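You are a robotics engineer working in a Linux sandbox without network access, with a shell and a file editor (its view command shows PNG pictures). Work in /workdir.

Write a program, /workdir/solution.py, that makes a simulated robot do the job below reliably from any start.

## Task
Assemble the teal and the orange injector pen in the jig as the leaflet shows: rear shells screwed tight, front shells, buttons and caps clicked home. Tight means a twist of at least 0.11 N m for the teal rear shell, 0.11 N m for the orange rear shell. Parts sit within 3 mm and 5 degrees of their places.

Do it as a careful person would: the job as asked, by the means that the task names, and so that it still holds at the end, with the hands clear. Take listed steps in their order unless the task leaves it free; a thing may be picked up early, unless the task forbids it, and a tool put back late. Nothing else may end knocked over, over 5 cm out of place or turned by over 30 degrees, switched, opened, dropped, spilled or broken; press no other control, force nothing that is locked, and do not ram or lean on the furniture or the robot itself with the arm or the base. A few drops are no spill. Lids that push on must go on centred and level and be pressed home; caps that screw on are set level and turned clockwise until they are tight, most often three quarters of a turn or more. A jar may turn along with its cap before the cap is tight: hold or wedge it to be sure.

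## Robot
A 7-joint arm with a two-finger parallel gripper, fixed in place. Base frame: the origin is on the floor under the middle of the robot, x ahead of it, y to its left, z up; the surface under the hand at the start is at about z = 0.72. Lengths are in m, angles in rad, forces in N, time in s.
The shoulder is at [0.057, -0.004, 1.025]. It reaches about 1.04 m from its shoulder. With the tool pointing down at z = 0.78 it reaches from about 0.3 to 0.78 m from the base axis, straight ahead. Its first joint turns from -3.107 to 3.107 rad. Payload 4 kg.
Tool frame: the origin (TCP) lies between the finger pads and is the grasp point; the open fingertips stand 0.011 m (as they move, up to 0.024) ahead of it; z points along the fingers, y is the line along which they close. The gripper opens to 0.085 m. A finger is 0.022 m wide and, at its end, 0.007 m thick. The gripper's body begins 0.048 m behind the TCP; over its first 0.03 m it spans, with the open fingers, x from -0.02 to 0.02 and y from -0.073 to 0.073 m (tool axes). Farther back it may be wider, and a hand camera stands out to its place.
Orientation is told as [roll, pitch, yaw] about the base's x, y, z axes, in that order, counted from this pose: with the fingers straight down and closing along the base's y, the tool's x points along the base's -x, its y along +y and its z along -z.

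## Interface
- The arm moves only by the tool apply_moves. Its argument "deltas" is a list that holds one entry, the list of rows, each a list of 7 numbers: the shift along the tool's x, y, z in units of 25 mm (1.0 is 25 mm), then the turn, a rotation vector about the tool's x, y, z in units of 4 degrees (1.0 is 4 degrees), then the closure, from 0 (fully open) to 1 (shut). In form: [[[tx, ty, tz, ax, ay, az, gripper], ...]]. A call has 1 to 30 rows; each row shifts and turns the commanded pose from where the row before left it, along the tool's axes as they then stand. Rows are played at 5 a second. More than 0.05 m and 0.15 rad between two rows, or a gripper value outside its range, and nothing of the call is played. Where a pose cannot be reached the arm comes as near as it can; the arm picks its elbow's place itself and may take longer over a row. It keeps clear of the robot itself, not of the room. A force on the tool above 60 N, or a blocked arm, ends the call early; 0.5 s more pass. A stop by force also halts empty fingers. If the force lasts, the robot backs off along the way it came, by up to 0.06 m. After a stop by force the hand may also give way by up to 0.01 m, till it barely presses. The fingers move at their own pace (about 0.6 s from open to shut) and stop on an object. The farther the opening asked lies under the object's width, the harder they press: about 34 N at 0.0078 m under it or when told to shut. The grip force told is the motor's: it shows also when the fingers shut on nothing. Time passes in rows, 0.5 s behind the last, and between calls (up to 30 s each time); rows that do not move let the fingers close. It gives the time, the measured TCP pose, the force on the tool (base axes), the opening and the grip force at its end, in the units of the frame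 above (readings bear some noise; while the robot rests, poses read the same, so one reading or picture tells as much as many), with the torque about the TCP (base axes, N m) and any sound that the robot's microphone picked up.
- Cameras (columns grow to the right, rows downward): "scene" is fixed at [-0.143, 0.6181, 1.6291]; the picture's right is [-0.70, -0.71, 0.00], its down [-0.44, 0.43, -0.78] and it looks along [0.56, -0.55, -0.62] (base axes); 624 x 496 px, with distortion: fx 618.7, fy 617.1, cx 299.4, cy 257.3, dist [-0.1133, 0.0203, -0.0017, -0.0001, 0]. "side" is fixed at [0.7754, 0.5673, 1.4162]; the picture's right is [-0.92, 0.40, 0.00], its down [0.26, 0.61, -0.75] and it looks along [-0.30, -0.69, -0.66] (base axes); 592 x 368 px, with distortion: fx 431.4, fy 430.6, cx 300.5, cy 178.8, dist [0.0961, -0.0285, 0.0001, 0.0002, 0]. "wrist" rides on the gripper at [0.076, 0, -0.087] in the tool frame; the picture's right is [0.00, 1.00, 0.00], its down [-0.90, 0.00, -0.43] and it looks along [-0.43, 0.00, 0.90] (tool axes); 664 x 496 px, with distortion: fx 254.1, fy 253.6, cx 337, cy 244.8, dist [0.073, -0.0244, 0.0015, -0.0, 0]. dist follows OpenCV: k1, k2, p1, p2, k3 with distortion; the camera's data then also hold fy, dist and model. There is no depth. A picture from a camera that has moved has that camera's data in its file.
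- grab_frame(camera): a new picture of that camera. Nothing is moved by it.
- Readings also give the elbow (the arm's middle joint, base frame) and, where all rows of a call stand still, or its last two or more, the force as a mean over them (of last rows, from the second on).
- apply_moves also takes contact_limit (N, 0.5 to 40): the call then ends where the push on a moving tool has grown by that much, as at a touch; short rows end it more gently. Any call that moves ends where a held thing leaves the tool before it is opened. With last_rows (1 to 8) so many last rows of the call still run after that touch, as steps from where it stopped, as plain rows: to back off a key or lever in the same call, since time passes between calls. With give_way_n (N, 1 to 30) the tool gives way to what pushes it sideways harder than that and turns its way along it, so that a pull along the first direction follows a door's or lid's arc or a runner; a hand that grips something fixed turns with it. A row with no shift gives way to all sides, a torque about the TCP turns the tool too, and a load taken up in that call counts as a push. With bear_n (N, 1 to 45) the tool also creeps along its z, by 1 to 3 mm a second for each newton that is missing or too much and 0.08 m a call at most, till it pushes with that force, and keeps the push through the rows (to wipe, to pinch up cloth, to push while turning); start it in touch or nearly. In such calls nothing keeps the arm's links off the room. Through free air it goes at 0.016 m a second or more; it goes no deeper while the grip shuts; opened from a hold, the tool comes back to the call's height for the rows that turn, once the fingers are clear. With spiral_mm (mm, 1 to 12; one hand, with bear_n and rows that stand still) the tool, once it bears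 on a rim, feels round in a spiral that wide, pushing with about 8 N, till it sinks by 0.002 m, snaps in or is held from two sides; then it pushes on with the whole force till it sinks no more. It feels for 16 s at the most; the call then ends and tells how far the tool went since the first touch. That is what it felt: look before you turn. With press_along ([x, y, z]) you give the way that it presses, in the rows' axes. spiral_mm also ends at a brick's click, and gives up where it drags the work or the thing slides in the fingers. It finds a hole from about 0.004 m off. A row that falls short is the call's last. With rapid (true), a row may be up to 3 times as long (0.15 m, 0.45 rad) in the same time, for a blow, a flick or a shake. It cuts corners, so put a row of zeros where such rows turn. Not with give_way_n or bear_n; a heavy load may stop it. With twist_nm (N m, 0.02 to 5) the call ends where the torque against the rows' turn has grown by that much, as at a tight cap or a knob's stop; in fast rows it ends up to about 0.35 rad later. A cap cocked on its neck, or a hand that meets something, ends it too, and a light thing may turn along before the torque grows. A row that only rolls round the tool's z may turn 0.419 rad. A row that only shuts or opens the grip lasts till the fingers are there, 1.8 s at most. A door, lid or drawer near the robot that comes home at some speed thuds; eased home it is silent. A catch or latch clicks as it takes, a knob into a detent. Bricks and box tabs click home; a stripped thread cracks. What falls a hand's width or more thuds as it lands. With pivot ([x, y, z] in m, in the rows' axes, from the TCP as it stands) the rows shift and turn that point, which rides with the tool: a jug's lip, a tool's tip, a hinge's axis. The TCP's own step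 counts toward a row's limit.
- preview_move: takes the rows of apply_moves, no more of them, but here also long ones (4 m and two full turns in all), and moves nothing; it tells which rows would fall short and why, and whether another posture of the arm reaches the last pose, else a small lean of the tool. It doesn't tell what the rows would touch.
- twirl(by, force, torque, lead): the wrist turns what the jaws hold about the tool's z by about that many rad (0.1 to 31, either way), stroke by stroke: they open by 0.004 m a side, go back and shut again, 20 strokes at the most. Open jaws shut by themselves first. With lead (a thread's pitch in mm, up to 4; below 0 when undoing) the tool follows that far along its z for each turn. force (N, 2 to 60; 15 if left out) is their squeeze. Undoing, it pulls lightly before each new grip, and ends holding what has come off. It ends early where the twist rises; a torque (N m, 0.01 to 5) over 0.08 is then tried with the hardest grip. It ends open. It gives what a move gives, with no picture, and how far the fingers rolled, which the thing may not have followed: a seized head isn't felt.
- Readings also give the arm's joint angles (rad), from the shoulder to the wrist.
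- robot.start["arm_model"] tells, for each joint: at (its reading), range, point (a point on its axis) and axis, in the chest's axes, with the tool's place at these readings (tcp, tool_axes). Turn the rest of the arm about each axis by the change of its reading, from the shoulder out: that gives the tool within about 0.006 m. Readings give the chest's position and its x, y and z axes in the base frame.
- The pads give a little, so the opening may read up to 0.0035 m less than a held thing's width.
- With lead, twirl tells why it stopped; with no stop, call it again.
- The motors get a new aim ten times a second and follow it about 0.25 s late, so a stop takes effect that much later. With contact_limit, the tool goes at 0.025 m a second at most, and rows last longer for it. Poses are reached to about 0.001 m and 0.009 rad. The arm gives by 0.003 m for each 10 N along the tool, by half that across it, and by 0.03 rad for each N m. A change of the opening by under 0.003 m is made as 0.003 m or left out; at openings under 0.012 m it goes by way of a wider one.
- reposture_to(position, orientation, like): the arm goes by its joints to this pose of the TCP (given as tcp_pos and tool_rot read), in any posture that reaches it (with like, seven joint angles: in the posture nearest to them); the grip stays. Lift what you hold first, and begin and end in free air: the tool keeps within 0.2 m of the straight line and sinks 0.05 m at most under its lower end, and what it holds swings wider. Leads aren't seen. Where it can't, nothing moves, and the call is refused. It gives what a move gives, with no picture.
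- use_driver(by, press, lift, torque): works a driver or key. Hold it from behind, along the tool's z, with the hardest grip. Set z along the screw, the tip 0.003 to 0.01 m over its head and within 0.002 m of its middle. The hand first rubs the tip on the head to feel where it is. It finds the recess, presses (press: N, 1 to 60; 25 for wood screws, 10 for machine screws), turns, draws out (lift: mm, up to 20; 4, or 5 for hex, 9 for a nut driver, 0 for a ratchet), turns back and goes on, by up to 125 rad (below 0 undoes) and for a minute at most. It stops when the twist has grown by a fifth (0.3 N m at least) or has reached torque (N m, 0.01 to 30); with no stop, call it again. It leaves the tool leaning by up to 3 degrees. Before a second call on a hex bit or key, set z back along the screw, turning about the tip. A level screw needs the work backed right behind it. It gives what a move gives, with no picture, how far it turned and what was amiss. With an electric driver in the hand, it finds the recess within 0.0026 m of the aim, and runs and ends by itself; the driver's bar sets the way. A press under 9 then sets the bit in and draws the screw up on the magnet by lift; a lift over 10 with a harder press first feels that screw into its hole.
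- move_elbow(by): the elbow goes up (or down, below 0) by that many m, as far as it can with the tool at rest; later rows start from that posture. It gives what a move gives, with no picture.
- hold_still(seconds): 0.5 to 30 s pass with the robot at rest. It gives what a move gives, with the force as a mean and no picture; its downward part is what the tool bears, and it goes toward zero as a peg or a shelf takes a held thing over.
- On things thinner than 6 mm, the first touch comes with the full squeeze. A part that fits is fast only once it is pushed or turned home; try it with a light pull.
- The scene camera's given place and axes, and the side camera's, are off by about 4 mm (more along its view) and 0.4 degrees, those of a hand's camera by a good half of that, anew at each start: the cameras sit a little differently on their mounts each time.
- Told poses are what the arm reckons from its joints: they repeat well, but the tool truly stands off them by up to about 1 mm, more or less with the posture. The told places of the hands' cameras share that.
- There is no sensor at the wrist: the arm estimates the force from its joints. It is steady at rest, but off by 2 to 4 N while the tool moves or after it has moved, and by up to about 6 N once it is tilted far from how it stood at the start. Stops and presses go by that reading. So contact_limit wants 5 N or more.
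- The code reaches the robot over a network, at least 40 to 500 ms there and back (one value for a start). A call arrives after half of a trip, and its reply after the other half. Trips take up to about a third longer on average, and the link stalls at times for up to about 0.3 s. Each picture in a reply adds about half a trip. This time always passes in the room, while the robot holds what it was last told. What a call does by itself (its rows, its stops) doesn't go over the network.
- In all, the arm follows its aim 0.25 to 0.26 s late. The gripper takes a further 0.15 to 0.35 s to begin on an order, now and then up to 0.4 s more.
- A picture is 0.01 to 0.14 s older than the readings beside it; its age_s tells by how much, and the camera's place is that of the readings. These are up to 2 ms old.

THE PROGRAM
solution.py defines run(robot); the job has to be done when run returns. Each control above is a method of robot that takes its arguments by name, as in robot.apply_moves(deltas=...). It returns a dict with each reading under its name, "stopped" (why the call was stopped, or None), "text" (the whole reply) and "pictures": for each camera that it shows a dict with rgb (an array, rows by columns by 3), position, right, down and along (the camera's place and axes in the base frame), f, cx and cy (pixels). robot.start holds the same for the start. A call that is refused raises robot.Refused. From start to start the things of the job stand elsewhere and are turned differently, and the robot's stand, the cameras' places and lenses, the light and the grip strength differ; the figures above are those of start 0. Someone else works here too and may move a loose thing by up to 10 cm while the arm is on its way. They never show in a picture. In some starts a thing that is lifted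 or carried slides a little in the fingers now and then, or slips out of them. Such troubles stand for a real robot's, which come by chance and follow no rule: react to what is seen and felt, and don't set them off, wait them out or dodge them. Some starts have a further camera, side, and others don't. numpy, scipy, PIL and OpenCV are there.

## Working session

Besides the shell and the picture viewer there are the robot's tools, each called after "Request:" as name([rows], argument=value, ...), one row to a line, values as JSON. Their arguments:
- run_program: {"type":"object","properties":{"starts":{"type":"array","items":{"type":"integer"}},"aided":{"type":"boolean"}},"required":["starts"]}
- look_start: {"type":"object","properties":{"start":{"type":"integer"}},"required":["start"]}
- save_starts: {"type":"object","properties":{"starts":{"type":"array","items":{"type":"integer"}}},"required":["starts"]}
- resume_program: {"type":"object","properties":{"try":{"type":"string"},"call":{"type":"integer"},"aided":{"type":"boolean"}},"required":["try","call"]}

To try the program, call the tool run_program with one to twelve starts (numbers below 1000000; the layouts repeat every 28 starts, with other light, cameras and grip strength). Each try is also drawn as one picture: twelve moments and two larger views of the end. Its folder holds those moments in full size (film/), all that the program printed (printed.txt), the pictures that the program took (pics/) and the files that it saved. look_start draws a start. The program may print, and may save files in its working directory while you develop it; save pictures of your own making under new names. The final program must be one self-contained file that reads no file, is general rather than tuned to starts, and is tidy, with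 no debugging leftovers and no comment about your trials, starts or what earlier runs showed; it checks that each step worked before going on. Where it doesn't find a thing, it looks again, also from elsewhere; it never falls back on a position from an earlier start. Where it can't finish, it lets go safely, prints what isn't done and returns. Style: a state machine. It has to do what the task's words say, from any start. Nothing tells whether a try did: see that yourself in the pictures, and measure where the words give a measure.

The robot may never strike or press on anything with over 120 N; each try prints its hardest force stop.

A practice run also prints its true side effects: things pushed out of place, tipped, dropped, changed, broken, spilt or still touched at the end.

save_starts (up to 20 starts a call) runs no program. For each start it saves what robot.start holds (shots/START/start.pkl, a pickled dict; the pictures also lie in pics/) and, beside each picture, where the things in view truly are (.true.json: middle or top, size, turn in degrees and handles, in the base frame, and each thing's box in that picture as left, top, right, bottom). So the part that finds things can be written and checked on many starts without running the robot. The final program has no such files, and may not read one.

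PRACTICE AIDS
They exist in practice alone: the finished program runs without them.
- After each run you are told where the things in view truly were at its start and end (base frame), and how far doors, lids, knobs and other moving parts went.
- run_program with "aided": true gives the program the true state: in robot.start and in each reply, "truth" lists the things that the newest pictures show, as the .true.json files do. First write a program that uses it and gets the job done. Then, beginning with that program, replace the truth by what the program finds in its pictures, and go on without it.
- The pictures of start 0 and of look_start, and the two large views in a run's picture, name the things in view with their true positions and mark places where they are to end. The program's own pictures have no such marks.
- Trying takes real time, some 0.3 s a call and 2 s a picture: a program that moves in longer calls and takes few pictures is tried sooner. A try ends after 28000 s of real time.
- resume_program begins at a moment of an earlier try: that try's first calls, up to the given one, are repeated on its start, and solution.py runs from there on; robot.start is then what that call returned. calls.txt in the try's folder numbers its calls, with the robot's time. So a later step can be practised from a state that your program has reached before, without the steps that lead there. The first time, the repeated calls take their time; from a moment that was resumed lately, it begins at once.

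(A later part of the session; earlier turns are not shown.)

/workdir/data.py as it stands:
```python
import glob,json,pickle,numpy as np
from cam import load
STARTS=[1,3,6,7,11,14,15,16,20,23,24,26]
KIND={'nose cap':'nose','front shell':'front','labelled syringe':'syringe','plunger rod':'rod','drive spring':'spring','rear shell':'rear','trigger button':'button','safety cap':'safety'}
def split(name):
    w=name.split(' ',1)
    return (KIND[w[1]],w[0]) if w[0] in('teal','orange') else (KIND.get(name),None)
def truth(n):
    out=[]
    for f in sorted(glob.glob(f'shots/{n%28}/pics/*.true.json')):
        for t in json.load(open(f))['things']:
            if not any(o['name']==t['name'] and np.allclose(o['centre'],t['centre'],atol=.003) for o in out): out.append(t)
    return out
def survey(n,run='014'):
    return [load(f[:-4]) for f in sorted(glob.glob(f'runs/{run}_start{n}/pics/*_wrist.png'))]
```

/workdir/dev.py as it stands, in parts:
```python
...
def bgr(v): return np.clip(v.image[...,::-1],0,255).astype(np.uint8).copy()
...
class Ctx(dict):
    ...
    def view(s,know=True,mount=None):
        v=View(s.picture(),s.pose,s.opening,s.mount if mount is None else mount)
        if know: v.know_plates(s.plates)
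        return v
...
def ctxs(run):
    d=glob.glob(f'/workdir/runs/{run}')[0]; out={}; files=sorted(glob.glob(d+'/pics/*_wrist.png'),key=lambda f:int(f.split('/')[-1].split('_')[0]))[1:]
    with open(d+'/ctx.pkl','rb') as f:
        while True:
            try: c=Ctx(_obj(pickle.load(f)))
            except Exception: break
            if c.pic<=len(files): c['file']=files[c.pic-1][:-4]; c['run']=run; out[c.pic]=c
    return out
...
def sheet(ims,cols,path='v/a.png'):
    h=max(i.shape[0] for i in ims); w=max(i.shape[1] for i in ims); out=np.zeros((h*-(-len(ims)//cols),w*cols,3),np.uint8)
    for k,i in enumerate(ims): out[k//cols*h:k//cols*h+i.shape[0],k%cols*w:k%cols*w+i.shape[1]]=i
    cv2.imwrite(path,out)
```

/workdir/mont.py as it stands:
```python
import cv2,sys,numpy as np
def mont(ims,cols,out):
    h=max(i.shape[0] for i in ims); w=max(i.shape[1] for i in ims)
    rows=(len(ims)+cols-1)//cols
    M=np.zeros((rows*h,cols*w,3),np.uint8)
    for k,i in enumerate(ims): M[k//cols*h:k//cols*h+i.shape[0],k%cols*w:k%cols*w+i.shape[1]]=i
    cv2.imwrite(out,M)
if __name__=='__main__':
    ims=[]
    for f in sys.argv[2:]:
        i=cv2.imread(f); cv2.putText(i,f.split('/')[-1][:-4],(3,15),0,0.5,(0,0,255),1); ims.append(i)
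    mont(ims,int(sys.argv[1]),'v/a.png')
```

Request:
run_program(starts=[2804,2833,2863,2892,2922,2951,2980,3010,3042,3071,3102,3133])

```text
start 2804: the program ran to its end; ended at 897 s after 510 calls; force stops 0; side effects: none; picture: runs/027_start2804/film.png
truly, at the start (base frame, m): teal nose cap middle [0.556, 0.177, 0.748], turned -92.0 degrees; teal labelled syringe middle [0.489, 0.317, 0.761], turned 144.0 degrees; plunger rod middle [0.605, 0.009, 0.761], turned 3.0 degrees; drive spring middle [0.772, 0.199, 0.737], turned 42.0 degrees; orange nose cap middle [0.526, -0.139, 0.748], turned -116.0 degrees; orange labelled syringe middle [0.575, 0.072, 0.761], turned -109.0 degrees; plunger rod middle [0.472, -0.205, 0.761], turned 67.0 degrees; drive spring middle [0.556, -0.021, 0.737], turned 71.0 degrees; teal front shell middle [0.623, 0.294, 0.767], turned -92.0 degrees; teal rear shell middle [0.685, 0.291, 0.774], turned -92.0 degrees; teal trigger button middle [0.553, 0.313, 0.74], turned -47.0 degrees; teal safety cap middle [0.618, 0.174, 0.743], turned -92.0 degrees; orange front shell middle [0.529, -0.274, 0.767], turned -116.0 degrees; orange rear shell middle [0.585, -0.301, 0.774], turned -116.0 degrees; orange trigger button middle [0.474, -0.247, 0.74], turned -116.0 degrees; orange safety cap middle [0.582, -0.166, 0.743], turned -116.0 degrees
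truly, at the end (base frame, m): teal nose cap middle [0.625, 0.04, 0.748], turned 156.0 degrees; teal labelled syringe middle [0.625, 0.04, 0.78], turned 59.0 degrees; plunger rod middle [0.625, 0.04, 0.832], turned -50.0 degrees; drive spring middle [0.626, -0.051, 0.853], turned 75.0 degrees; orange nose cap middle [0.625, -0.05, 0.748], turned -103.0 degrees; orange labelled syringe middle [0.625, -0.051, 0.78], turned -133.0 degrees; plunger rod middle [0.625, -0.051, 0.832], turned 76.0 degrees; drive spring middle [0.625, 0.039, 0.853], turned 50.0 degrees; teal front shell middle [0.625, 0.04, 0.771], turned -153.0 degrees; teal rear shell middle [0.625, 0.04, 0.84], turned 150.0 degrees; teal trigger button middle [0.625, 0.04, 0.883], turned -118.0 degrees; teal safety cap middle [0.625, 0.04, 0.886], turned -58.0 degrees; orange front shell middle [0.625, -0.05, 0.771], turned -165.0 degrees; orange rear shell middle [0.625, -0.05, 0.84], turned -136.0 degrees; orange trigger button middle [0.625, -0.05, 0.883], turned -87.0 degrees; orange safety cap middle [0.625, -0.05, 0.887], turned -120.0 degrees

start 2833: the program ran to its end; ended at 947 s after 474 calls; force stops 0; side effects: none; picture: runs/027_start2833/film.png
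truly, at the start (base frame, m): teal nose cap middle [0.496, 0.246, 0.748], turned -112.0 degrees; teal labelled syringe middle [0.602, 0.182, 0.773], turned 47.0 degrees; plunger rod middle [0.599, 0.04, 0.749], turned -125.0 degrees; drive spring middle [0.804, 0.356, 0.737], turned -64.0 degrees; orange nose cap middle [0.638, -0.137, 0.748], turned -66.0 degrees; orange labelled syringe middle [0.757, -0.11, 0.773], turned 122.0 degrees; plunger rod middle [0.759, 0.003, 0.749], turned 89.0 degrees; drive spring middle [0.55, -0.26, 0.737], turned -95.0 degrees; teal front shell middle [0.598, 0.334, 0.767], turned -112.0 degrees; teal rear shell middle [0.655, 0.311, 0.774], turned -112.0 degrees; teal trigger button middle [0.551, 0.372, 0.74], turned 160.0 degrees; teal safety cap middle [0.553, 0.223, 0.743], turned -112.0 degrees; orange front shell middle [0.743, -0.221, 0.767], turned -66.0 degrees; orange rear shell middle [0.8, -0.196, 0.774], turned -66.0 degrees; orange trigger button middle [0.687, -0.246, 0.74], turned -66.0 degrees; orange safety cap middle [0.694, -0.112, 0.743], turned -66.0 degrees
truly, at the end (base frame, m): teal nose cap middle [0.676, 0.091, 0.748], turned 180.0 degrees; teal labelled syringe middle [0.676, 0.091, 0.78], turned -12.0 degrees; plunger rod middle [0.676, 0.091, 0.832], turned -172.0 degrees; drive spring middle [0.677, 0.091, 0.853], turned -86.0 degrees; orange nose cap middle [0.675, 0.0, 0.748], turned -130.0 degrees; orange labelled syringe middle [0.675, 0.0, 0.78], turned 84.0 degrees; plunger rod middle [0.675, 0.0, 0.832], turned 72.0 degrees; drive spring middle [0.674, 0.0, 0.853], turned -102.0 degrees; teal front shell middle [0.676, 0.091, 0.771], turned -168.0 degrees; teal rear shell middle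 [0.676, 0.091, 0.84], turned -180.0 degrees; teal trigger button middle [0.676, 0.091, 0.883], turned 132.0 degrees; teal safety cap middle [0.676, 0.091, 0.886], turned -96.0 degrees; orange front shell middle [0.675, 0.0, 0.771], turned -96.0 degrees; orange rear shell middle [0.675, 0.0, 0.84], turned -128.0 degrees; orange safety cap middle [0.675, 0.0, 0.887], turned -26.0 degrees; teal pen parts rack middle [0.576, 0.279, 0.744], turned -112.0 degrees

start 2863: the program ran to its end; ended at 1110 s after 549 calls; force stops 0; side effects: none; picture: runs/027_start2863/film.png
truly, at the start (base frame, m): teal nose cap middle [0.539, 0.163, 0.748], turned -111.0 degrees; teal labelled syringe middle [0.636, 0.037, 0.761], turned -127.0 degrees; plunger rod middle [0.778, -0.042, 0.749], turned 96.0 degrees; drive spring middle [0.68, 0.152, 0.749], turned 137.0 degrees; orange nose cap middle [0.624, -0.178, 0.748], turned -88.0 degrees; orange labelled syringe middle [0.728, 0.003, 0.773], turned -104.0 degrees; plunger rod middle [0.604, -0.053, 0.749], turned 73.0 degrees; drive spring middle [0.648, -0.065, 0.737], turned 123.0 degrees; teal front shell middle [0.639, 0.253, 0.767], turned -111.0 degrees; teal rear shell middle [0.697, 0.231, 0.774], turned -111.0 degrees; teal trigger button middle [0.575, 0.294, 0.74], turned -66.0 degrees; teal safety cap middle [0.597, 0.141, 0.743], turned -111.0 degrees; orange front shell middle [0.689, -0.296, 0.767], turned -88.0 degrees; orange rear shell middle [0.751, -0.294, 0.774], turned -88.0 degrees; orange trigger button middle [0.627, -0.298, 0.74], turned -88.0 degrees; orange safety cap middle [0.686, -0.176, 0.743], turned -88.0 degrees
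truly, at the end (base frame, m): teal nose cap middle [0.725, 0.04, 0.748], turned -168.0 degrees; teal labelled syringe middle [0.726, 0.041, 0.78], turned -172.0 degrees; plunger rod middle [0.726, -0.049, 0.832], turned -58.0 degrees; drive spring middle [0.725, 0.041, 0.853], turned 10.0 degrees; orange nose cap middle [0.726, -0.049, 0.748], turned -123.0 degrees; orange labelled syringe middle [0.726, -0.049, 0.78], turned -156.0 degrees; plunger rod middle [0.726, 0.041, 0.832], turned 38.0 degrees; drive spring middle [0.725, -0.05, 0.853], turned 63.0 degrees; teal front shell middle [0.725, 0.04, 0.771], turned -158.0 degrees; teal rear shell middle [0.725, 0.04, 0.84], turned -125.0 degrees; teal trigger button middle [0.725, 0.04, 0.883], turned -149.0 degrees; teal safety cap middle [0.725, 0.04, 0.886], turned -76.0 degrees; orange front shell middle [0.726, -0.049, 0.771], turned -119.0 degrees; orange rear shell middle [0.726, -0.049, 0.84], turned -118.0 degrees; orange trigger button middle [0.726, -0.049, 0.883], turned -82.0 degrees; orange safety cap middle [0.726, -0.049, 0.886], turned -108.0 degrees

start 2892: the program ran to its end; ended at 982 s after 501 calls; force stops 0; side effects: none; picture: runs/027_start2892/film.png
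truly, at the start (base frame, m): teal nose cap middle [0.491, 0.277, 0.748], turned -99.0 degrees; teal labelled syringe middle [0.547, 0.15, 0.761], turned -114.0 degrees; plunger rod middle [0.723, 0.126, 0.749], turned 101.0 degrees; drive spring middle [0.767, 0.171, 0.737], turned -153.0 degrees; orange nose cap middle [0.62, -0.048, 0.748], turned -91.0 degrees; orange labelled syringe middle [0.771, 0.113, 0.761], turned 148.0 degrees; plunger rod middle [0.693, -0.232, 0.749], turned -134.0 degrees; drive spring middle [0.631, -0.228, 0.737], turned 32.0 degrees; teal front shell middle [0.57, 0.387, 0.767], turned -99.0 degrees; teal rear shell middle [0.631, 0.377, 0.774], turned -99.0 degrees; teal trigger button middle [0.496, 0.41, 0.74], turned 129.0 degrees; teal safety cap middle [0.552, 0.268, 0.743], turned -99.0 degrees; orange front shell middle [0.68, -0.169, 0.767], turned -91.0 degrees; orange rear shell middle [0.742, -0.17, 0.774], turned -91.0 degrees; orange trigger button middle [0.618, -0.168, 0.74], turned -91.0 degrees; orange safety cap middle [0.682, -0.049, 0.743], turned -91.0 degrees
truly, at the end (base frame, m): teal nose cap middle [0.675, 0.141, 0.748], turned -168.0 degrees; teal labelled syringe middle [0.675, 0.141, 0.78], turned -169.0 degrees; plunger rod middle [0.675, 0.141, 0.832], turned -99.0 degrees; drive spring middle [0.674, 0.142, 0.853], turned -55.0 degrees; orange nose cap middle [0.675, 0.05, 0.748], turned -134.0 degrees; orange labelled syringe middle [0.676, 0.05, 0.78], turned 30.0 degrees; plunger rod middle [0.676, 0.05, 0.832], turned -179.0 degrees; drive spring middle [0.676, 0.05, 0.853], turned -56.0 degrees; teal front shell middle [0.675, 0.141, 0.771], turned -172.0 degrees; teal rear shell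 middle [0.675, 0.141, 0.84], turned -169.0 degrees; teal trigger button middle [0.675, 0.141, 0.883], turned 11.0 degrees; teal safety cap middle [0.675, 0.141, 0.886], turned -83.0 degrees; orange front shell middle [0.675, 0.05, 0.771], turned -125.0 degrees; orange rear shell middle [0.675, 0.05, 0.84], turned -123.0 degrees; orange trigger button middle [0.675, 0.05, 0.883], turned -71.0 degrees; orange safety cap middle [0.676, 0.05, 0.887], turned -68.0 degrees

start 2922: the program ran to its end; ended at 1084 s after 491 calls; force stops 0; side effects: none; picture: runs/027_start2922/film.png
truly, at the start (base frame, m): teal nose cap middle [0.545, 0.149, 0.748], turned -77.0 degrees; teal labelled syringe middle [0.74, -0.012, 0.761], turned -84.0 degrees; plunger rod middle [0.715, 0.395, 0.749], turned -139.0 degrees; drive spring middle [0.774, 0.099, 0.737], turned 96.0 degrees; orange nose cap middle [0.633, -0.08, 0.748], turned -100.0 degrees; orange labelled syringe middle [0.736, 0.121, 0.761], turned -177.0 degrees; plunger rod middle [0.68, -0.287, 0.749], turned 46.0 degrees; drive spring middle [0.577, 0.08, 0.737], turned -13.0 degrees; teal front shell middle [0.579, 0.28, 0.767], turned -77.0 degrees; teal rear shell middle [0.64, 0.293, 0.774], turned -77.0 degrees; teal trigger button middle [0.519, 0.266, 0.74], turned -77.0 degrees; teal safety cap middle [0.605, 0.163, 0.743], turned -77.0 degrees; orange front shell middle [0.674, -0.209, 0.767], turned -100.0 degrees; orange rear shell middle [0.735, -0.219, 0.774], turned -100.0 degrees; orange trigger button middle [0.601, -0.211, 0.74], turned 130.0 degrees; orange safety cap middle [0.694, -0.09, 0.743], turned -100.0 degrees
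truly, at the end (base frame, m): teal nose cap middle [0.675, 0.09, 0.748], turned -144.0 degrees; teal labelled syringe middle [0.676, 0.09, 0.78], turned -89.0 degrees; plunger rod middle [0.676, 0.091, 0.832], turned 147.0 degrees; drive spring middle [0.675, 0.091, 0.853], turned 40.0 degrees; orange nose cap middle [0.675, 0.0, 0.748], turned -136.0 degrees; orange labelled syringe middle [0.675, 0.0, 0.78], turned 70.0 degrees; plunger rod middle [0.675, 0.0, 0.832], turned -50.0 degrees; drive spring middle [0.675, -0.001, 0.853], turned -65.0 degrees; teal front shell middle [0.675, 0.09, 0.771], turned -153.0 degrees; teal rear shell middle [0.675, 0.09, 0.84], turned -151.0 degrees; teal trigger button middle [0.675, 0.09, 0.883], turned -97.0 degrees; teal safety cap middle [0.675, 0.09, 0.886], turned -54.0 degrees; orange front shell middle [0.675, 0.0, 0.771], turned -126.0 degrees; orange rear shell middle [0.675, 0.0, 0.84], turned -130.0 degrees; orange trigger button middle [0.675, 0.0, 0.883], turned 89.0 degrees; orange safety cap middle [0.675, 0.0, 0.886], turned -91.0 degrees

start 2951: the program ran to its end; ended at 1014 s after 531 calls; force stops 0; side effects: none; picture: runs/027_start2951/film.png
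truly, at the start (base frame, m): teal nose cap middle [0.572, 0.12, 0.748], turned -58.0 degrees; teal labelled syringe middle [0.678, -0.044, 0.773], turned -35.0 degrees; plunger rod middle [0.721, -0.042, 0.749], turned 156.0 degrees; drive spring middle [0.823, 0.149, 0.737], turned -147.0 degrees; orange nose cap middle [0.614, -0.165, 0.748], turned -73.0 degrees; orange labelled syringe middle [0.55, -0.228, 0.761], turned -176.0 degrees; plunger rod middle [0.68, 0.048, 0.761], turned 70.0 degrees; drive spring middle [0.626, -0.36, 0.737], turned -168.0 degrees; teal front shell middle [0.56, 0.254, 0.767], turned -58.0 degrees; teal rear shell middle [0.613, 0.288, 0.774], turned -58.0 degrees; teal trigger button middle [0.509, 0.203, 0.74], turned -122.0 degrees; teal safety cap middle [0.624, 0.153, 0.743], turned -58.0 degrees; orange front shell middle [0.707, -0.262, 0.767], turned -73.0 degrees; orange rear shell middle [0.767, -0.244, 0.774], turned -73.0 degrees; orange trigger button middle [0.629, -0.266, 0.74], turned 7.0 degrees; orange safety cap middle [0.673, -0.147, 0.743], turned -73.0 degrees
truly, at the end (base frame, m): teal nose cap middle [0.675, 0.041, 0.748], turned -116.0 degrees; teal labelled syringe middle [0.675, 0.041, 0.78], turned -77.0 degrees; plunger rod middle [0.675, -0.049, 0.832], turned 115.0 degrees; drive spring middle [0.676, 0.04, 0.853], turned 112.0 degrees; orange nose cap middle [0.675, -0.049, 0.748], turned -106.0 degrees; orange labelled syringe middle [0.675, -0.049, 0.78], turned 159.0 degrees; plunger rod middle [0.675, 0.041, 0.832], turned 20.0 degrees; drive spring middle [0.674, -0.049, 0.853], turned -154.0 degrees; teal front shell middle [0.675, 0.041, 0.771], turned -128.0 degrees; teal rear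 shell middle [0.675, 0.041, 0.84], turned -84.0 degrees; teal trigger button middle [0.675, 0.041, 0.883], turned 175.0 degrees; teal safety cap middle [0.675, 0.041, 0.887], turned -38.0 degrees; orange front shell middle [0.675, -0.049, 0.771], turned -101.0 degrees; orange rear shell middle [0.675, -0.049, 0.84], turned -104.0 degrees; orange trigger button middle [0.675, -0.049, 0.883], turned 25.0 degrees; orange safety cap middle [0.676, -0.049, 0.887], turned -20.0 degrees

start 2980: the program ran to its end; ended at 1057 s after 586 calls; force stops 0; side effects: none; picture: runs/027_start2980/film.png
truly, at the start (base frame, m): teal nose cap middle [0.683, 0.015, 0.748], turned -91.0 degrees; teal labelled syringe middle [0.555, 0.088, 0.761], turned -65.0 degrees; plunger rod middle [0.619, -0.147, 0.749], turned -155.0 degrees; drive spring middle [0.56, 0.009, 0.737], turned 146.0 degrees; orange nose cap middle [0.63, -0.319, 0.748], turned -109.0 degrees; orange labelled syringe middle [0.574, -0.256, 0.761], turned -164.0 degrees; plunger rod middle [0.58, -0.152, 0.749], turned 18.0 degrees; drive spring middle [0.636, -0.364, 0.749], turned -87.0 degrees; teal front shell middle [0.747, 0.134, 0.767], turned -91.0 degrees; teal rear shell middle [0.809, 0.133, 0.774], turned -91.0 degrees; teal trigger button middle [0.685, 0.135, 0.74], turned -91.0 degrees; teal safety cap middle [0.745, 0.014, 0.743], turned -91.0 degrees; orange front shell middle [0.65, -0.453, 0.767], turned -109.0 degrees; orange rear shell middle [0.709, -0.473, 0.774], turned -109.0 degrees; orange trigger button middle [0.583, -0.411, 0.74], turned -42.0 degrees; orange safety cap middle [0.689, -0.339, 0.743], turned -109.0 degrees
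truly, at the end (base frame, m): teal nose cap middle [0.676, -0.11, 0.748], turned -156.0 degrees; teal labelled syringe middle [0.675, -0.11, 0.78], turned -137.0 degrees; plunger rod middle [0.677, -0.2, 0.832], turned 155.0 degrees; drive spring middle [0.675, -0.111, 0.853], turned 51.0 degrees; orange nose cap middle [0.676, -0.2, 0.748], turned 150.0 degrees; orange labelled syringe middle [0.676, -0.2, 0.78], turned 154.0 degrees; plunger rod middle [0.675, -0.11, 0.832], turned -31.0 degrees; drive spring middle [0.678, -0.201, 0.853], turned -134.0 degrees; teal front shell middle [0.676, -0.11, 0.771], turned -165.0 degrees; teal rear shell middle [0.676, -0.11, 0.84], turned -164.0 degrees; teal trigger button middle [0.676, -0.11, 0.883], turned -112.0 degrees; teal safety cap middle [0.676, -0.11, 0.886], turned -71.0 degrees; orange front shell middle [0.676, -0.2, 0.771], turned -142.0 degrees; orange rear shell middle [0.676, -0.2, 0.84], turned 156.0 degrees; orange trigger button middle [0.676, -0.2, 0.883], turned 7.0 degrees; orange safety cap middle [0.676, -0.2, 0.886], turned -128.0 degrees

start 3010: the program ran to its end; ended at 1734 s after 919 calls; force stops 0; side effects: none; picture: runs/027_start3010/film.png
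truly, at the start (base frame, m): teal nose cap middle [0.472, 0.078, 0.748], turned -112.0 degrees; teal labelled syringe middle [0.665, -0.203, 0.761], turned 82.0 degrees; plunger rod middle [0.632, 0.091, 0.761], turned 49.0 degrees; drive spring middle [0.721, 0.156, 0.737], turned 164.0 degrees; orange nose cap middle [0.484, -0.338, 0.748], turned -106.0 degrees; orange labelled syringe middle [0.491, -0.382, 0.773], turned 150.0 degrees; plunger rod middle [0.727, -0.324, 0.749], turned -127.0 degrees; drive spring middle [0.463, -0.061, 0.737], turned -85.0 degrees; teal front shell middle [0.574, 0.166, 0.767], turned -112.0 degrees; teal rear shell middle [0.632, 0.143, 0.774], turned -112.0 degrees; teal trigger button middle [0.517, 0.189, 0.74], turned -112.0 degrees; teal safety cap middle [0.53, 0.055, 0.743], turned -112.0 degrees; orange front shell middle [0.511, -0.471, 0.767], turned -106.0 degrees; orange rear shell middle [0.57, -0.488, 0.774], turned -106.0 degrees; orange trigger button middle [0.451, -0.454, 0.74], turned -106.0 degrees; orange safety cap middle [0.543, -0.355, 0.743], turned -106.0 degrees
truly, at the end (base frame, m): teal nose cap middle [0.575, -0.11, 0.748], turned -131.0 degrees; teal labelled syringe middle [0.576, -0.11, 0.78], turned 103.0 degrees; plunger rod middle [0.576, -0.11, 0.832], turned -30.0 degrees; drive spring middle [0.575, -0.11, 0.853], turned 125.0 degrees; orange nose cap middle [0.575, -0.2, 0.748], turned -36.0 degrees; orange labelled syringe middle [0.575, -0.201, 0.78], turned 169.0 degrees; plunger rod middle [0.576, -0.201, 0.832], turned -122.0 degrees; drive spring middle [0.463, -0.061, 0.737], turned -85.0 degrees; teal front shell middle [0.575, -0.11, 0.771], turned -139.0 degrees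; teal rear shell middle [0.632, 0.143, 0.774], turned -112.0 degrees; teal trigger button middle [0.517, 0.189, 0.74], turned -112.0 degrees; teal safety cap middle [0.53, 0.055, 0.743], turned -112.0 degrees; orange front shell middle [0.575, -0.2, 0.771], turned -112.0 degrees; orange rear shell middle [0.57, -0.488, 0.774], turned -106.0 degrees; orange trigger button middle [0.451, -0.454, 0.74], turned -106.0 degrees; orange safety cap middle [0.543, -0.355, 0.743], turned -106.0 degrees

start 3042: the program ran to its end; ended at 1018 s after 488 calls; force stops 0; side effects: none; picture: runs/027_start3042/film.png
truly, at the start (base frame, m): teal nose cap middle [0.501, 0.208, 0.748], turned -92.0 degrees; teal labelled syringe middle [0.642, 0.143, 0.761], turned -107.0 degrees; plunger rod middle [0.604, 0.009, 0.761], turned -46.0 degrees; drive spring middle [0.656, 0.103, 0.737], turned -155.0 degrees; orange nose cap middle [0.566, -0.136, 0.748], turned -103.0 degrees; orange labelled syringe middle [0.542, -0.064, 0.761], turned -71.0 degrees; plunger rod middle [0.456, -0.003, 0.749], turned 111.0 degrees; drive spring middle [0.463, 0.121, 0.737], turned 44.0 degrees; teal front shell middle [0.566, 0.326, 0.767], turned -92.0 degrees; teal rear shell middle [0.628, 0.325, 0.774], turned -92.0 degrees; teal trigger button middle [0.504, 0.328, 0.74], turned -92.0 degrees; teal safety cap middle [0.563, 0.206, 0.743], turned -92.0 degrees; orange front shell middle [0.6, -0.267, 0.767], turned -103.0 degrees; orange rear shell middle [0.66, -0.28, 0.774], turned -103.0 degrees; orange trigger button middle [0.54, -0.253, 0.74], turned -103.0 degrees; orange safety cap middle [0.627, -0.15, 0.743], turned -103.0 degrees
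truly, at the end (base frame, m): teal nose cap middle [0.575, 0.09, 0.748], turned -150.0 degrees; teal labelled syringe middle [0.575, 0.09, 0.78], turned 161.0 degrees; plunger rod middle [0.574, 0.0, 0.832], turned -90.0 degrees; drive spring middle [0.575, 0.09, 0.853], turned 86.0 degrees; orange nose cap middle [0.575, 0.0, 0.748], turned -119.0 degrees; orange labelled syringe middle [0.574, 0.0, 0.78], turned -110.0 degrees; plunger rod middle [0.575, 0.09, 0.832], turned 77.0 degrees; drive spring middle [0.575, -0.001, 0.853], turned 14.0 degrees; teal front shell middle [0.575, 0.09, 0.771], turned -161.0 degrees; teal rear shell middle [0.575, 0.09, 0.84], turned -154.0 degrees; teal trigger button middle [0.575, 0.09, 0.883], turned -100.0 degrees; teal safety cap middle [0.575, 0.09, 0.886], turned -72.0 degrees; orange front shell middle [0.575, 0.0, 0.771], turned -110.0 degrees; orange rear shell middle [0.575, 0.0, 0.84], turned -50.0 degrees; orange trigger button middle [0.575, 0.0, 0.883], turned -76.0 degrees; orange safety cap middle [0.575, 0.0, 0.887], turned -46.0 degrees

start 3071: the program ran to its end; ended at 934 s after 517 calls; force stops 0; side effects: none; picture: runs/027_start3071/film.png
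truly, at the start (base frame, m): teal nose cap middle [0.582, 0.218, 0.748], turned -92.0 degrees; teal labelled syringe middle [0.771, 0.264, 0.761], turned 133.0 degrees; plunger rod middle [0.791, 0.326, 0.749], turned 140.0 degrees; drive spring middle [0.496, 0.213, 0.737], turned -35.0 degrees; orange nose cap middle [0.598, -0.115, 0.748], turned -89.0 degrees; orange labelled syringe middle [0.679, 0.027, 0.761], turned 78.0 degrees; plunger rod middle [0.519, 0.041, 0.749], turned -65.0 degrees; drive spring middle [0.65, 0.077, 0.749], turned -98.0 degrees; teal front shell middle [0.648, 0.336, 0.767], turned -92.0 degrees; teal rear shell middle [0.71, 0.333, 0.774], turned -92.0 degrees; teal trigger button middle [0.586, 0.338, 0.74], turned -92.0 degrees; teal safety cap middle [0.644, 0.216, 0.743], turned -92.0 degrees; orange front shell middle [0.663, -0.234, 0.767], turned -89.0 degrees; orange rear shell middle [0.725, -0.233, 0.774], turned -89.0 degrees; orange trigger button middle [0.601, -0.235, 0.74], turned -89.0 degrees; orange safety cap middle [0.643, -0.095, 0.743], turned -109.0 degrees
truly, at the end (base frame, m): teal nose cap middle [0.625, 0.091, 0.748], turned -140.0 degrees; teal labelled syringe middle [0.625, 0.091, 0.78], turned 79.0 degrees; plunger rod middle [0.626, 0.001, 0.832], turned 74.0 degrees; drive spring middle [0.626, 0.0, 0.853], turned -102.0 degrees; orange nose cap middle [0.625, 0.001, 0.748], turned -121.0 degrees; orange labelled syringe middle [0.626, 0.001, 0.78], turned 32.0 degrees; plunger rod middle [0.625, 0.091, 0.832], turned -104.0 degrees; drive spring middle [0.625, 0.091, 0.853], turned -78.0 degrees; teal front shell middle [0.625, 0.091, 0.771], turned -153.0 degrees; teal rear shell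 middle [0.625, 0.091, 0.84], turned -152.0 degrees; teal trigger button middle [0.625, 0.091, 0.883], turned -114.0 degrees; teal safety cap middle [0.625, 0.09, 0.887], turned -71.0 degrees; orange front shell middle [0.625, 0.001, 0.771], turned -114.0 degrees; orange rear shell middle [0.625, 0.001, 0.84], turned -70.0 degrees; orange trigger button middle [0.625, 0.001, 0.883], turned -70.0 degrees; orange safety cap middle [0.625, 0.001, 0.886], turned -55.0 degrees

start 3102: the program ran to its end; ended at 1050 s after 477 calls; force stops 0; side effects: none; picture: runs/027_start3102/film.png
truly, at the start (base frame, m): teal nose cap middle [0.606, 0.243, 0.748], turned -102.0 degrees; teal labelled syringe middle [0.506, 0.202, 0.761], turned 41.0 degrees; plunger rod middle [0.66, 0.416, 0.749], turned -80.0 degrees; drive spring middle [0.507, 0.303, 0.737], turned -151.0 degrees; orange nose cap middle [0.567, -0.054, 0.748], turned -93.0 degrees; orange labelled syringe middle [0.504, -0.135, 0.761], turned 45.0 degrees; plunger rod middle [0.758, -0.187, 0.749], turned 68.0 degrees; drive spring middle [0.483, -0.203, 0.737], turned -83.0 degrees; teal front shell middle [0.691, 0.348, 0.767], turned -102.0 degrees; teal rear shell middle [0.752, 0.335, 0.774], turned -102.0 degrees; teal trigger button middle [0.63, 0.361, 0.74], turned -102.0 degrees; teal safety cap middle [0.666, 0.23, 0.743], turned -102.0 degrees; orange front shell middle [0.623, -0.177, 0.767], turned -93.0 degrees; orange rear shell middle [0.685, -0.18, 0.774], turned -93.0 degrees; orange trigger button middle [0.579, -0.169, 0.74], turned 157.0 degrees; orange safety cap middle [0.629, -0.057, 0.743], turned -93.0 degrees
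truly, at the end (base frame, m): teal nose cap middle [0.625, 0.14, 0.748], turned -161.0 degrees; teal labelled syringe middle [0.625, 0.14, 0.78], turned -16.0 degrees; plunger rod middle [0.625, 0.14, 0.832], turned -147.0 degrees; drive spring middle [0.625, 0.139, 0.853], turned 174.0 degrees; orange nose cap middle [0.625, 0.05, 0.748], turned -134.0 degrees; orange labelled syringe middle [0.625, 0.05, 0.78], turned 13.0 degrees; plunger rod middle [0.625, 0.05, 0.832], turned 39.0 degrees; drive spring middle [0.625, 0.05, 0.853], turned -73.0 degrees; teal front shell middle [0.625, 0.14, 0.771], turned -165.0 degrees; teal rear shell middle [0.625, 0.14, 0.84], turned -161.0 degrees; teal trigger button middle [0.625, 0.14, 0.883], turned -120.0 degrees; teal safety cap middle [0.626, 0.14, 0.887], turned -93.0 degrees; orange front shell middle [0.625, 0.05, 0.771], turned -123.0 degrees; orange rear shell middle [0.625, 0.05, 0.84], turned -124.0 degrees; orange trigger button middle [0.625, 0.05, 0.883], turned 180.0 degrees; orange safety cap middle [0.625, 0.05, 0.886], turned -68.0 degrees

start 3133: the program ran to its end; ended at 1047 s after 496 calls; force stops 0; side effects: none; picture: runs/027_start3133/film.png
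truly, at the start (base frame, m): teal nose cap middle [0.612, 0.188, 0.748], turned -76.0 degrees; teal labelled syringe middle [0.507, 0.044, 0.761], turned -21.0 degrees; plunger rod middle [0.771, 0.222, 0.749], turned -133.0 degrees; drive spring middle [0.526, 0.299, 0.737], turned -176.0 degrees; orange nose cap middle [0.542, -0.134, 0.748], turned -92.0 degrees; orange labelled syringe middle [0.767, -0.056, 0.761], turned -116.0 degrees; plunger rod middle [0.703, -0.013, 0.749], turned 93.0 degrees; drive spring middle [0.597, -0.217, 0.749], turned 37.0 degrees; teal front shell middle [0.644, 0.319, 0.767], turned -76.0 degrees; teal rear shell middle [0.704, 0.334, 0.774], turned -76.0 degrees; teal trigger button middle [0.583, 0.305, 0.74], turned -76.0 degrees; teal safety cap middle [0.672, 0.203, 0.743], turned -76.0 degrees; orange front shell middle [0.6, -0.256, 0.767], turned -92.0 degrees; orange rear shell middle [0.662, -0.258, 0.774], turned -92.0 degrees; orange trigger button middle [0.538, -0.254, 0.74], turned -92.0 degrees; orange safety cap middle [0.604, -0.136, 0.743], turned -92.0 degrees
truly, at the end (base frame, m): teal nose cap middle [0.625, 0.09, 0.748], turned -142.0 degrees; teal labelled syringe middle [0.626, 0.09, 0.78], turned -75.0 degrees; plunger rod middle [0.625, 0.0, 0.832], turned -34.0 degrees; drive spring middle [0.626, 0.089, 0.853], turned 150.0 degrees; orange nose cap middle [0.625, 0.0, 0.748], turned -75.0 degrees; orange labelled syringe middle [0.625, 0.0, 0.78], turned -1.0 degrees; plunger rod middle [0.626, 0.09, 0.832], turned 88.0 degrees; drive spring middle [0.625, 0.0, 0.853], turned 36.0 degrees; teal front shell middle [0.625, 0.09, 0.771], turned -151.0 degrees; teal rear shell middle [0.625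, 0.09, 0.84], turned -149.0 degrees; teal trigger button middle [0.625, 0.09, 0.883], turned -82.0 degrees; teal safety cap middle [0.625, 0.09, 0.887], turned -86.0 degrees; orange front shell middle [0.625, 0.0, 0.771], turned -111.0 degrees; orange rear shell middle [0.625, 0.0, 0.84], turned -130.0 degrees; orange trigger button middle [0.625, 0.0, 0.883], turned -67.0 degrees; orange safety cap middle [0.625, 0.0, 0.886], turned -47.0 degrees
```

```bash
cd /workdir; for d in runs/027_*; do echo "== $d: $(grep -E "Setback|Not done|Both|Traceback|END" $d/printed.txt | cut -c1-110 | tr '\n' '|')"; done; grep -vE "^      call|^$" runs/027_start3010/printed.txt | cut -c1-200 | sed -n 1,60p
```

```text
== runs/027_start2804: Both pens are assembled.|END 897.2 cpu 119.587123177 |
== runs/027_start2833: Both pens are assembled.|END 947.1 cpu 113.191971638 |
== runs/027_start2863: Both pens are assembled.|END 1110.1 cpu 125.378500356 |
== runs/027_start2892: Both pens are assembled.|END 981.5 cpu 124.418989113 |
== runs/027_start2922: Both pens are assembled.|END 1083.7 cpu 130.79006143 |
== runs/027_start2951: Both pens are assembled.|END 1013.4 cpu 122.192869314 |
== runs/027_start2980: Setback in state insert: the orange rear shell is caught above its place|Both pens are assembled.|END 1056.6 cpu 135.372838867 |
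== runs/027_start3010: Setback in state check: the teal front shell is not seen where it was let go|Setback in state check: the orange front shell is not seen where it was let go|Setback in state check: the orange syringe is not seen where it was let go|Setback in state check: the plunger rod is not seen where it was let go|Setback in state check: the spring is not seen where it was let go|Setback in state choose: the spring is not found|Setback in state choose: the spring is not found|Setback in state choose: the spring is not found|Setback in state choose: the spring is not found|Setback in state choose: the spring is not found|Setback in state choose: the spring is not found|Setback in state choose: the spring is not found|Setback in state choose: the spring is not found|Not done: spring of the orange pen, rear shell of the teal pen, rear shell of the orange pen, trigger button o|END 1734.3 cpu 421.044293371 |
== runs/027_start3042: Both pens are assembled.|END 1017.6 cpu 122.423385233 |
== runs/027_start3071: Both pens are assembled.|END 934.2 cpu 118.83264937 |
== runs/027_start3102: Both pens are assembled.|END 1049.5 cpu 111.212542831 |
== runs/027_start3133: Both pens are assembled.|END 1046.8 cpu 118.918842165 |
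begin [call 0 t 0.0 cpu 1] 
survey [call 2 t 5.0 cpu 1] 
   mount [-1.8, -1.0, 0.7, -1.0, 3.8, 5.5] missing [('spring', None)] posts 16
     orange nose cap [484.0, -339.0, 748.0] [0.0, 0.0, 1.0] (0.93, 0.69, 5.1)
     orange safety cap [543.0, -355.0, 743.0] [0.0, 0.0, 1.0] (0.89, 0.69, 7.0)
     orange trigger button [451.0, -454.0, 740.0] [0.0, 0.0, 1.0] (0.94, 0.74, 3.0)
     orange syringe [491.0, -382.0, 773.0] [0.0, 0.0, 1.0] (0.89, 0.54, 4.2)
     teal safety cap [530.0, 55.0, 743.0] [0.0, 0.0, 1.0] (0.77, 0.61, 7.3)
     teal trigger button [517.0, 189.0, 740.0] [0.0, 0.0, 1.0] (0.81, 0.5, 5.5)
     orange rear shell [570.0, -488.0, 774.0] [0.0, 0.0, 1.0] (0.81, 0.57, 4.2)
     teal nose cap [473.0, 78.0, 748.0] [0.0, 0.0, 1.0] (0.84, 0.53, 6.3)
     teal rear shell [632.0, 143.0, 774.0] [0.0, 0.0, 1.0] (0.64, 0.53, 4.3)
     orange front shell [511.0, -471.0, 767.0] [0.0, 0.0, 1.0] (0.79, 0.52, 4.4)
     teal syringe [665.0, -203.0, 761.0] [0.0, 0.0, 1.0] (0.71, 0.51, 6.9)
     teal front shell [575.0, 166.0, 767.0] [0.0, 0.0, 1.0] (0.64, 0.54, 6.8)
     plunger rod [632.0, 91.0, 761.0] [0.0, 0.0, 1.0] (0.47, 0.49, 6.2)
     plunger rod [727.0, -324.0, 749.0] [0.0, 0.0, 1.0] (0.89, 0.31, 9.7)
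     spring [721.0, 156.0, 737.0] [0.0, 0.0, 1.0] (0.59, 0.36, 11.0)
choose [call 60 t 135.2 cpu 73] ('nose cap', 'teal')
   teal nose cap at [473.0, 78.0, 748.0] ax [0.0, 0.0, 1.0] -> [575.0, -110.0, 732.0] ax [0.0, 0.0, 1.0] tilt 0 base [0.0, 0.0, 45.0] room [12.0, 12.0] drop 0.0 cost 1.4 pick [-0.0, 0.0, -0.0] place [
approach [call 60 t 135.2 cpu 74] 
   pic 30 recognise teal nose cap 0.67 (0.79, 0.56, 0.9) base [472.7, 77.9, 732.0]  
   pic 31 recognise teal nose cap 0.63 (0.8, 0.49, 1.7) base [472.6, 77.7, 732.0]  
grasp [call 65 t 158.3 cpu 75] 
lift [call 67 t 162.1 cpu 75] 
   load 2.5
carry [call 68 t 163.3 cpu 75] 
line_up [call 69 t 166.2 cpu 75] 
   pic 32 held 0.62/0.7 0.53/1.0 0.06/21.9 0.54/3.3 now [0.1, 0.0, -0.1] 
   pic 32 pen [575.3, -110.1] 
   pic 33 held 0.44/0.5 0.19/11.1 0.20/12.6 0.40/3.1 now [0.1, 0.0, -0.1] 
   pic 33 pen [575.2, -110.1] 
insert [call 73 t 170.2 cpu 76] 
release [call 77 t 182.6 cpu 76] 
check [call 79 t 184.9 cpu 76] 
   pic 34 recognise teal nose cap 0.63 (0.74, 0.53, 0.5) base [575.3, -110.8, 730.3]  absent front  0.00 dz -1.7
choose [call 81 t 187.7 cpu 76] ('nose cap', 'orange')
   orange nose cap at [484.0, -339.0, 748.0] ax [0.0, 0.0, 1.0] -> [575.0, -200.0, 732.0] ax [0.0, 0.0, 1.0] tilt 0 base [0.0, 0.0, 45.0] room [12.0, 12.0] drop 0.0 cost 1.5 pick [-0.0, 0.0, -0.79] pl
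approach [call 81 t 187.7 cpu 77] 
   pic 35 recognise orange nose cap 0.82 (0.87, 0.78, 0.8) base [483.5, -338.5, 732.0]  
   pic 36 recognise orange nose cap 0.80 (0.86, 0.74, 1.2) base [483.5, -338.5, 732.0]  
grasp [call 86 t 194.8 cpu 77] 
lift [call 88 t 198.0 cpu 77] 
   load 2.3
carry [call 89 t 199.3 cpu 77] 
line_up [call 90 t 203.0 cpu 77] 
   pic 37 held 0.54/0.9 0.45/1.1 0.08/21.5 0.42/3.6 now [-0.0, 0.0, 0.0] 
   pic 37 pen [575.4, -200.2] 
   pic 38 held 0.51/1.0 0.24/12.0 0.23/13.4 0.40/3.5 now [-0.0, 0.0, 0.0] 
   pic 38 pen [575.2, -200.2] 
insert [call 94 t 206.9 cpu 78] 
release [call 98 t 228.6 cpu 78] 
check [call 100 t 231.6 cpu 78] 
   pic 39 recognise orange nose cap 0.65 (0.76, 0.55, 0.5) base [575.0, -200.4, 730.3]  absent front  0.05 dz -1.7
choose [call 102 t 234.5 cpu 78] ('front shell', 'teal')
   teal front shell at [575.0, 166.0, 767.0] ax [0.0, 0.0, 1.0] -> [575.0, -110.0, 736.0] ax [0.0, 0.0, 1.0] tilt 0 base [0.0, 0.0, 63.0] room [12.0, 12.0] drop 0.0 cost 0.0 pick [-0.0, 0.0, -0.0] pla
approach [call 102 t 234.5 cpu 80] 
   pic 40 recognise teal front shell 0.55 (0.57, 0.52, 0.8) base [574.9, 165.8, 732.0]  
   pic 41 recognise teal front shell 0.55 (0.61, 0.51, 1.5) base [574.8, 165.9, 732.0]  
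grasp [call 107 t 241.8 cpu 81] 
```

View /workdir/runs/027_start3010/film.png

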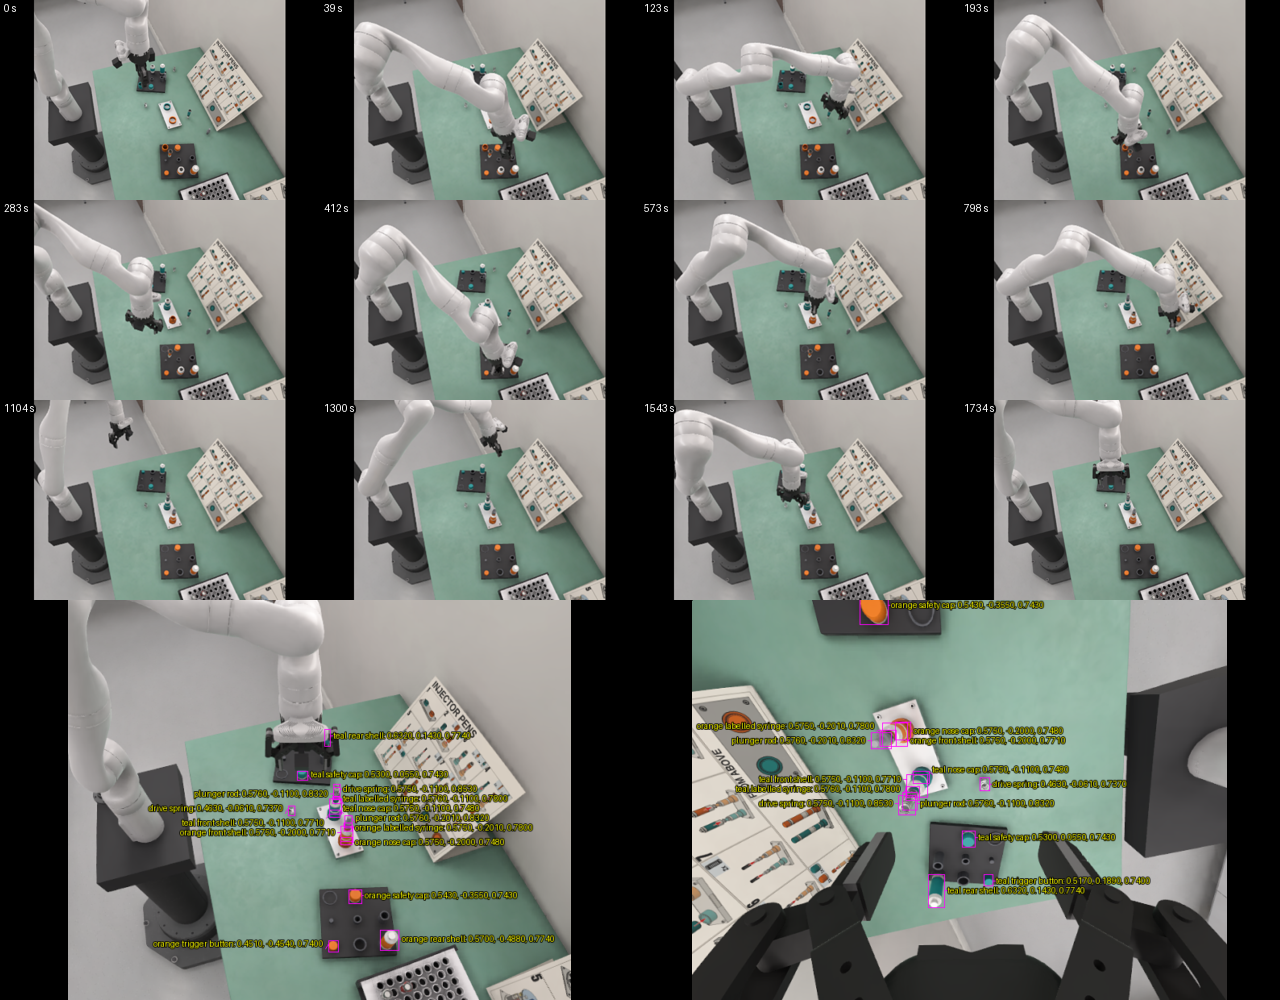

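```bash
cd /workdir && grep -vE "^      call|^$|^     [a-z]" runs/027_start3010/printed.txt | cut -c1-170 | grep -E -B3 "Setback" | head -70; cat dev.py; cat t40.py
```

```text
check [call 118 t 260.2 cpu 82] 
   pic 44 recognise teal front shell 0.00 (-0.08, 0.61, 0.4) base [575.9, -110.2, 736.8]  absent syring 0.24 dz 0.8
   pic 45 recognise teal front shell 0.16 (0.04, 0.58, 0.8) base [575.8, -110.0, 737.1]  absent syring 0.25 dz 1.1
Setback in state check: the teal front shell is not seen where it was let go
--
check [call 208 t 432.7 cpu 126] 
   pic 78 recognise orange front shell 0.00 (-0.25, 0.64, 0.4) base [575.2, -200.3, 736.5]  absent syring 0.16 dz 0.5
   pic 79 recognise orange front shell 0.00 (-0.17, 0.59, 0.7) base [575.4, -199.9, 737.3]  absent syring 0.00 dz 1.3
Setback in state check: the orange front shell is not seen where it was let go
--
check [call 320 t 638.0 cpu 167] 
   pic 119 recognise orange syringe 0.00 (-0.18, 0.44, 0.0) base [575.3, -199.9, 741.6]  absent plunge 0.00 dz 2.6
   pic 120 recognise orange syringe 0.16 (0.05, 0.5, 0.0) base [575.3, -200.1, 741.9]  absent plunge 0.00 dz 2.9
Setback in state check: the orange syringe is not seen where it was let go
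--
check [call 424 t 816.1 cpu 203] 
   pic 159 recognise plunger rod 0.25 (0.14, 0.46, 0.2) base [575.6, -200.8, 802.4]  absent spring 0.00 dz -0.6
   pic 160 recognise plunger rod 0.19 (0.09, 0.41, 0.8) base [575.7, -201.1, 802.6]  absent spring 0.11 dz -0.4
Setback in state check: the plunger rod is not seen where it was let go
--
check [call 508 t 969.8 cpu 236] 
   pic 193 recognise spring 0.00 (-0.12, 0.45, 0.3) base [575.7, -109.6, 836.0]  absent rear s 0.00 dz 0.0
   pic 194 recognise spring 0.20 (0.09, 0.46, 0.6) base [575.3, -110.2, 836.0]  absent rear s 0.00 dz 0.0
Setback in state check: the spring is not seen where it was let go
--
   pic 218 pen [575.7, -110.2] 
   touch -0.5
choose [call 568 t 1081.4 cpu 262] ('spring', 'orange')
Setback in state choose: the spring is not found
--
survey [call 572 t 1088.4 cpu 262] 
   mount [-1.8, -1.0, 0.7, -1.0, 3.8, 5.5] missing [('spring', None)] posts 16
choose [call 618 t 1154.5 cpu 285] ('spring', 'orange')
Setback in state choose: the spring is not found
--
survey [call 622 t 1179.9 cpu 285] 
   mount [-1.8, -1.0, 0.7, -1.0, 3.8, 5.5] missing [('spring', None)] posts 16
choose [call 668 t 1250.4 cpu 306] ('spring', 'orange')
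Setback in state choose: the spring is not found
--
survey [call 672 t 1271.8 cpu 306] 
   mount [-1.8, -1.0, 0.7, -1.0, 3.8, 5.5] missing [('spring', None)] posts 16
choose [call 718 t 1341.0 cpu 326] ('spring', 'orange')
Setback in state choose: the spring is not found
--
survey [call 722 t 1363.7 cpu 326] 
   mount [-1.8, -1.0, 0.7, -1.0, 3.8, 5.5] missing [('spring', None)] posts 16
choose [call 768 t 1433.2 cpu 350] ('spring', 'orange')
Setback in state choose: the spring is not found
--
survey [call 772 t 1457.5 cpu 350] 
   mount [-1.8, -1.0, 0.7, -1.0, 3.8, 5.5] missing [('spring', None)] posts 16
choose [call 818 t 1525.8 cpu 373] ('spring', 'orange')
Setback in state choose: the spring is not found
--
survey [call 822 t 1551.4 cpu 374] 
   mount [-1.8, -1.0, 0.7, -1.0, 3.8, 5.5] missing [('spring', None)] posts 16
choose [call 868 t 1624.3 cpu 396] ('spring', 'orange')
Setback in state choose: the spring is not found
--
survey [call 872 t 1645.8 cpu 396] 
   mount [-1.8, -1.0, 0.7, -1.0, 3.8, 5.5] missing [('spring', None)] posts 16
choose [call 918 t 1710.5 cpu 421] ('spring', 'orange')
Setback in state choose: the spring is not found
import glob,time,sys
for f in sorted(glob.glob('/workdir/src/*.py')): exec(compile(open(f).read(),f,'exec'))
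from data import *
from mont import mont
def tool_of(p):
    y=np.array(p['right']); z=unit(-0.429*np.array(p['down'])+0.9033*np.array(p['along'])); R=np.c_[np.cross(y,z),y,z]
    return np.array(p['position'])-R@[0.076,0,-0.087],R
def view_of(p,opening=0.085,mount=np.zeros(6)): return View(p,frame(*tool_of(p)[::-1]),opening,mount)
NAME={'nose':'nose cap','front':'front shell','syringe':'syringe','rod':'plunger rod','spring':'spring','rear':'rear shell','button':'trigger button','safety':'safety cap'}
def true_things(T):
    out=[]
    for t in T:
        k,c=split(t['name'])
        if k is None: continue
        th=Thing(NAME[k],c,np.zeros(3),UP.copy()); th.base=np.array(t['centre'])-UP*th.shape.length/2; th.tilt=t['tilt']; th.yaw=t['yaw']; out.append(th)
    return out
def bgr(v): return np.clip(v.image[...,::-1],0,255).astype(np.uint8).copy()
def draw(v,things,s=1,im=None):
    im=cv2.resize(bgr(v),None,fx=s,fy=s,interpolation=cv2.INTER_CUBIC) if im is None else im
    for t in things:
        P,_=edge_points(v,t,[])
        for x,y in (v.project(P)+0.5)*s-0.5: cv2.circle(im,(int(round(x)),int(round(y))),0,(255,0,255),-1)
    return im
import pickle
def _obj(o):
    if isinstance(o,tuple) and len(o)==2 and o[0] in('Thing','Plate','Move','Spot'):
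        x=object.__new__(globals()[o[0]]); x.__dict__.update({k:_obj(v) for k,v in o[1].items()}); return x
    if isinstance(o,list): return [_obj(v) for v in o]
    if isinstance(o,dict): return {k:_obj(v) for k,v in o.items()}
    return o
class Ctx(dict):
    __getattr__=dict.__getitem__
    def picture(s): return load(s.file)
    def view(s,know=True,mount=None):
        v=View(s.picture(),s.pose,s.opening,s.mount if mount is None else mount)
        if know: v.know_plates(s.plates)
        return v
    def scene(s):
        S=Scene(); S.mount,S.plates,S.posts,S.loose,S.nests,S.pens=s.mount.copy(),s.plates,s.posts,s.loose,s.nests,s.pens; return S
def ctxs(run):
    d=glob.glob(f'/workdir/runs/{run}')[0]; out={}; files=sorted(glob.glob(d+'/pics/*_wrist.png'),key=lambda f:int(f.split('/')[-1].split('_')[0]))[1:]
    with open(d+'/ctx.pkl','rb') as f:
        while True:
            try: c=Ctx(_obj(pickle.load(f)))
            except Exception: break
            if c.pic<=len(files): c['file']=files[c.pic-1][:-4]; c['run']=run; out[c.pic]=c
    return out
def crop(c,things,s=3,size=(200,260),at=None):
    v=c.view(False); im=draw(v,things,s); x,y=np.int32(v.project((things[0].centre if at is None else at)[None])[0]*s); w,h=size[0]*s//2,size[1]*s//2
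    im=cv2.copyMakeBorder(im,h,h,w,w,0); im=im[max(y,0):max(y,0)+2*h,max(x,0):max(x,0)+2*w].copy(); cv2.putText(im,f'{c.pic} {c.state}',(5,20),0,0.6,(0,255,255),2); return im
def sheet(ims,cols,path='v/a.png'):
    h=max(i.shape[0] for i in ims); w=max(i.shape[1] for i in ims); out=np.zeros((h*-(-len(ims)//cols),w*cols,3),np.uint8)
    for k,i in enumerate(ims): out[k//cols*h:k//cols*h+i.shape[0],k%cols*w:k%cols*w+i.shape[1]]=i
    cv2.imwrite(path,out)
from dev import *
C=ctxs(sys.argv[1]); ims=[]
for k in map(int,sys.argv[2:]):
    c=C[k]; v=c.view(False); things=([c.held.moved(c.pose)] if c.held else [])+sum(c.pens.values(),[])[-1:]
    im=draw(v,things); cv2.putText(im,f'{k} {c.state}',(5,20),0,0.6,(0,255,255),2); ims.append(im)
sheet(ims,2)
```

```bash
cd /workdir && cat > t50.py <<'E'
from dev import *
C=ctxs(sys.argv[1]); ims=[]
for k in map(int,sys.argv[2:]):
    c=C[k]; v=c.view(); 
    im=bgr(v); cv2.putText(im,f'{k} {c.state} {v.table.round()}',(5,20),0,0.6,(0,255,255),2); ims.append(im)
    ims.append(cv2.merge([v.looks['teal']|v.looks['orange'],v.looks['pale'],v.looks['dark']//2]))
sheet(ims,2)
E
OMP_NUM_THREADS=1 python3 t50.py 027_start3010 44 78 5
```

```text
(no output)
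```

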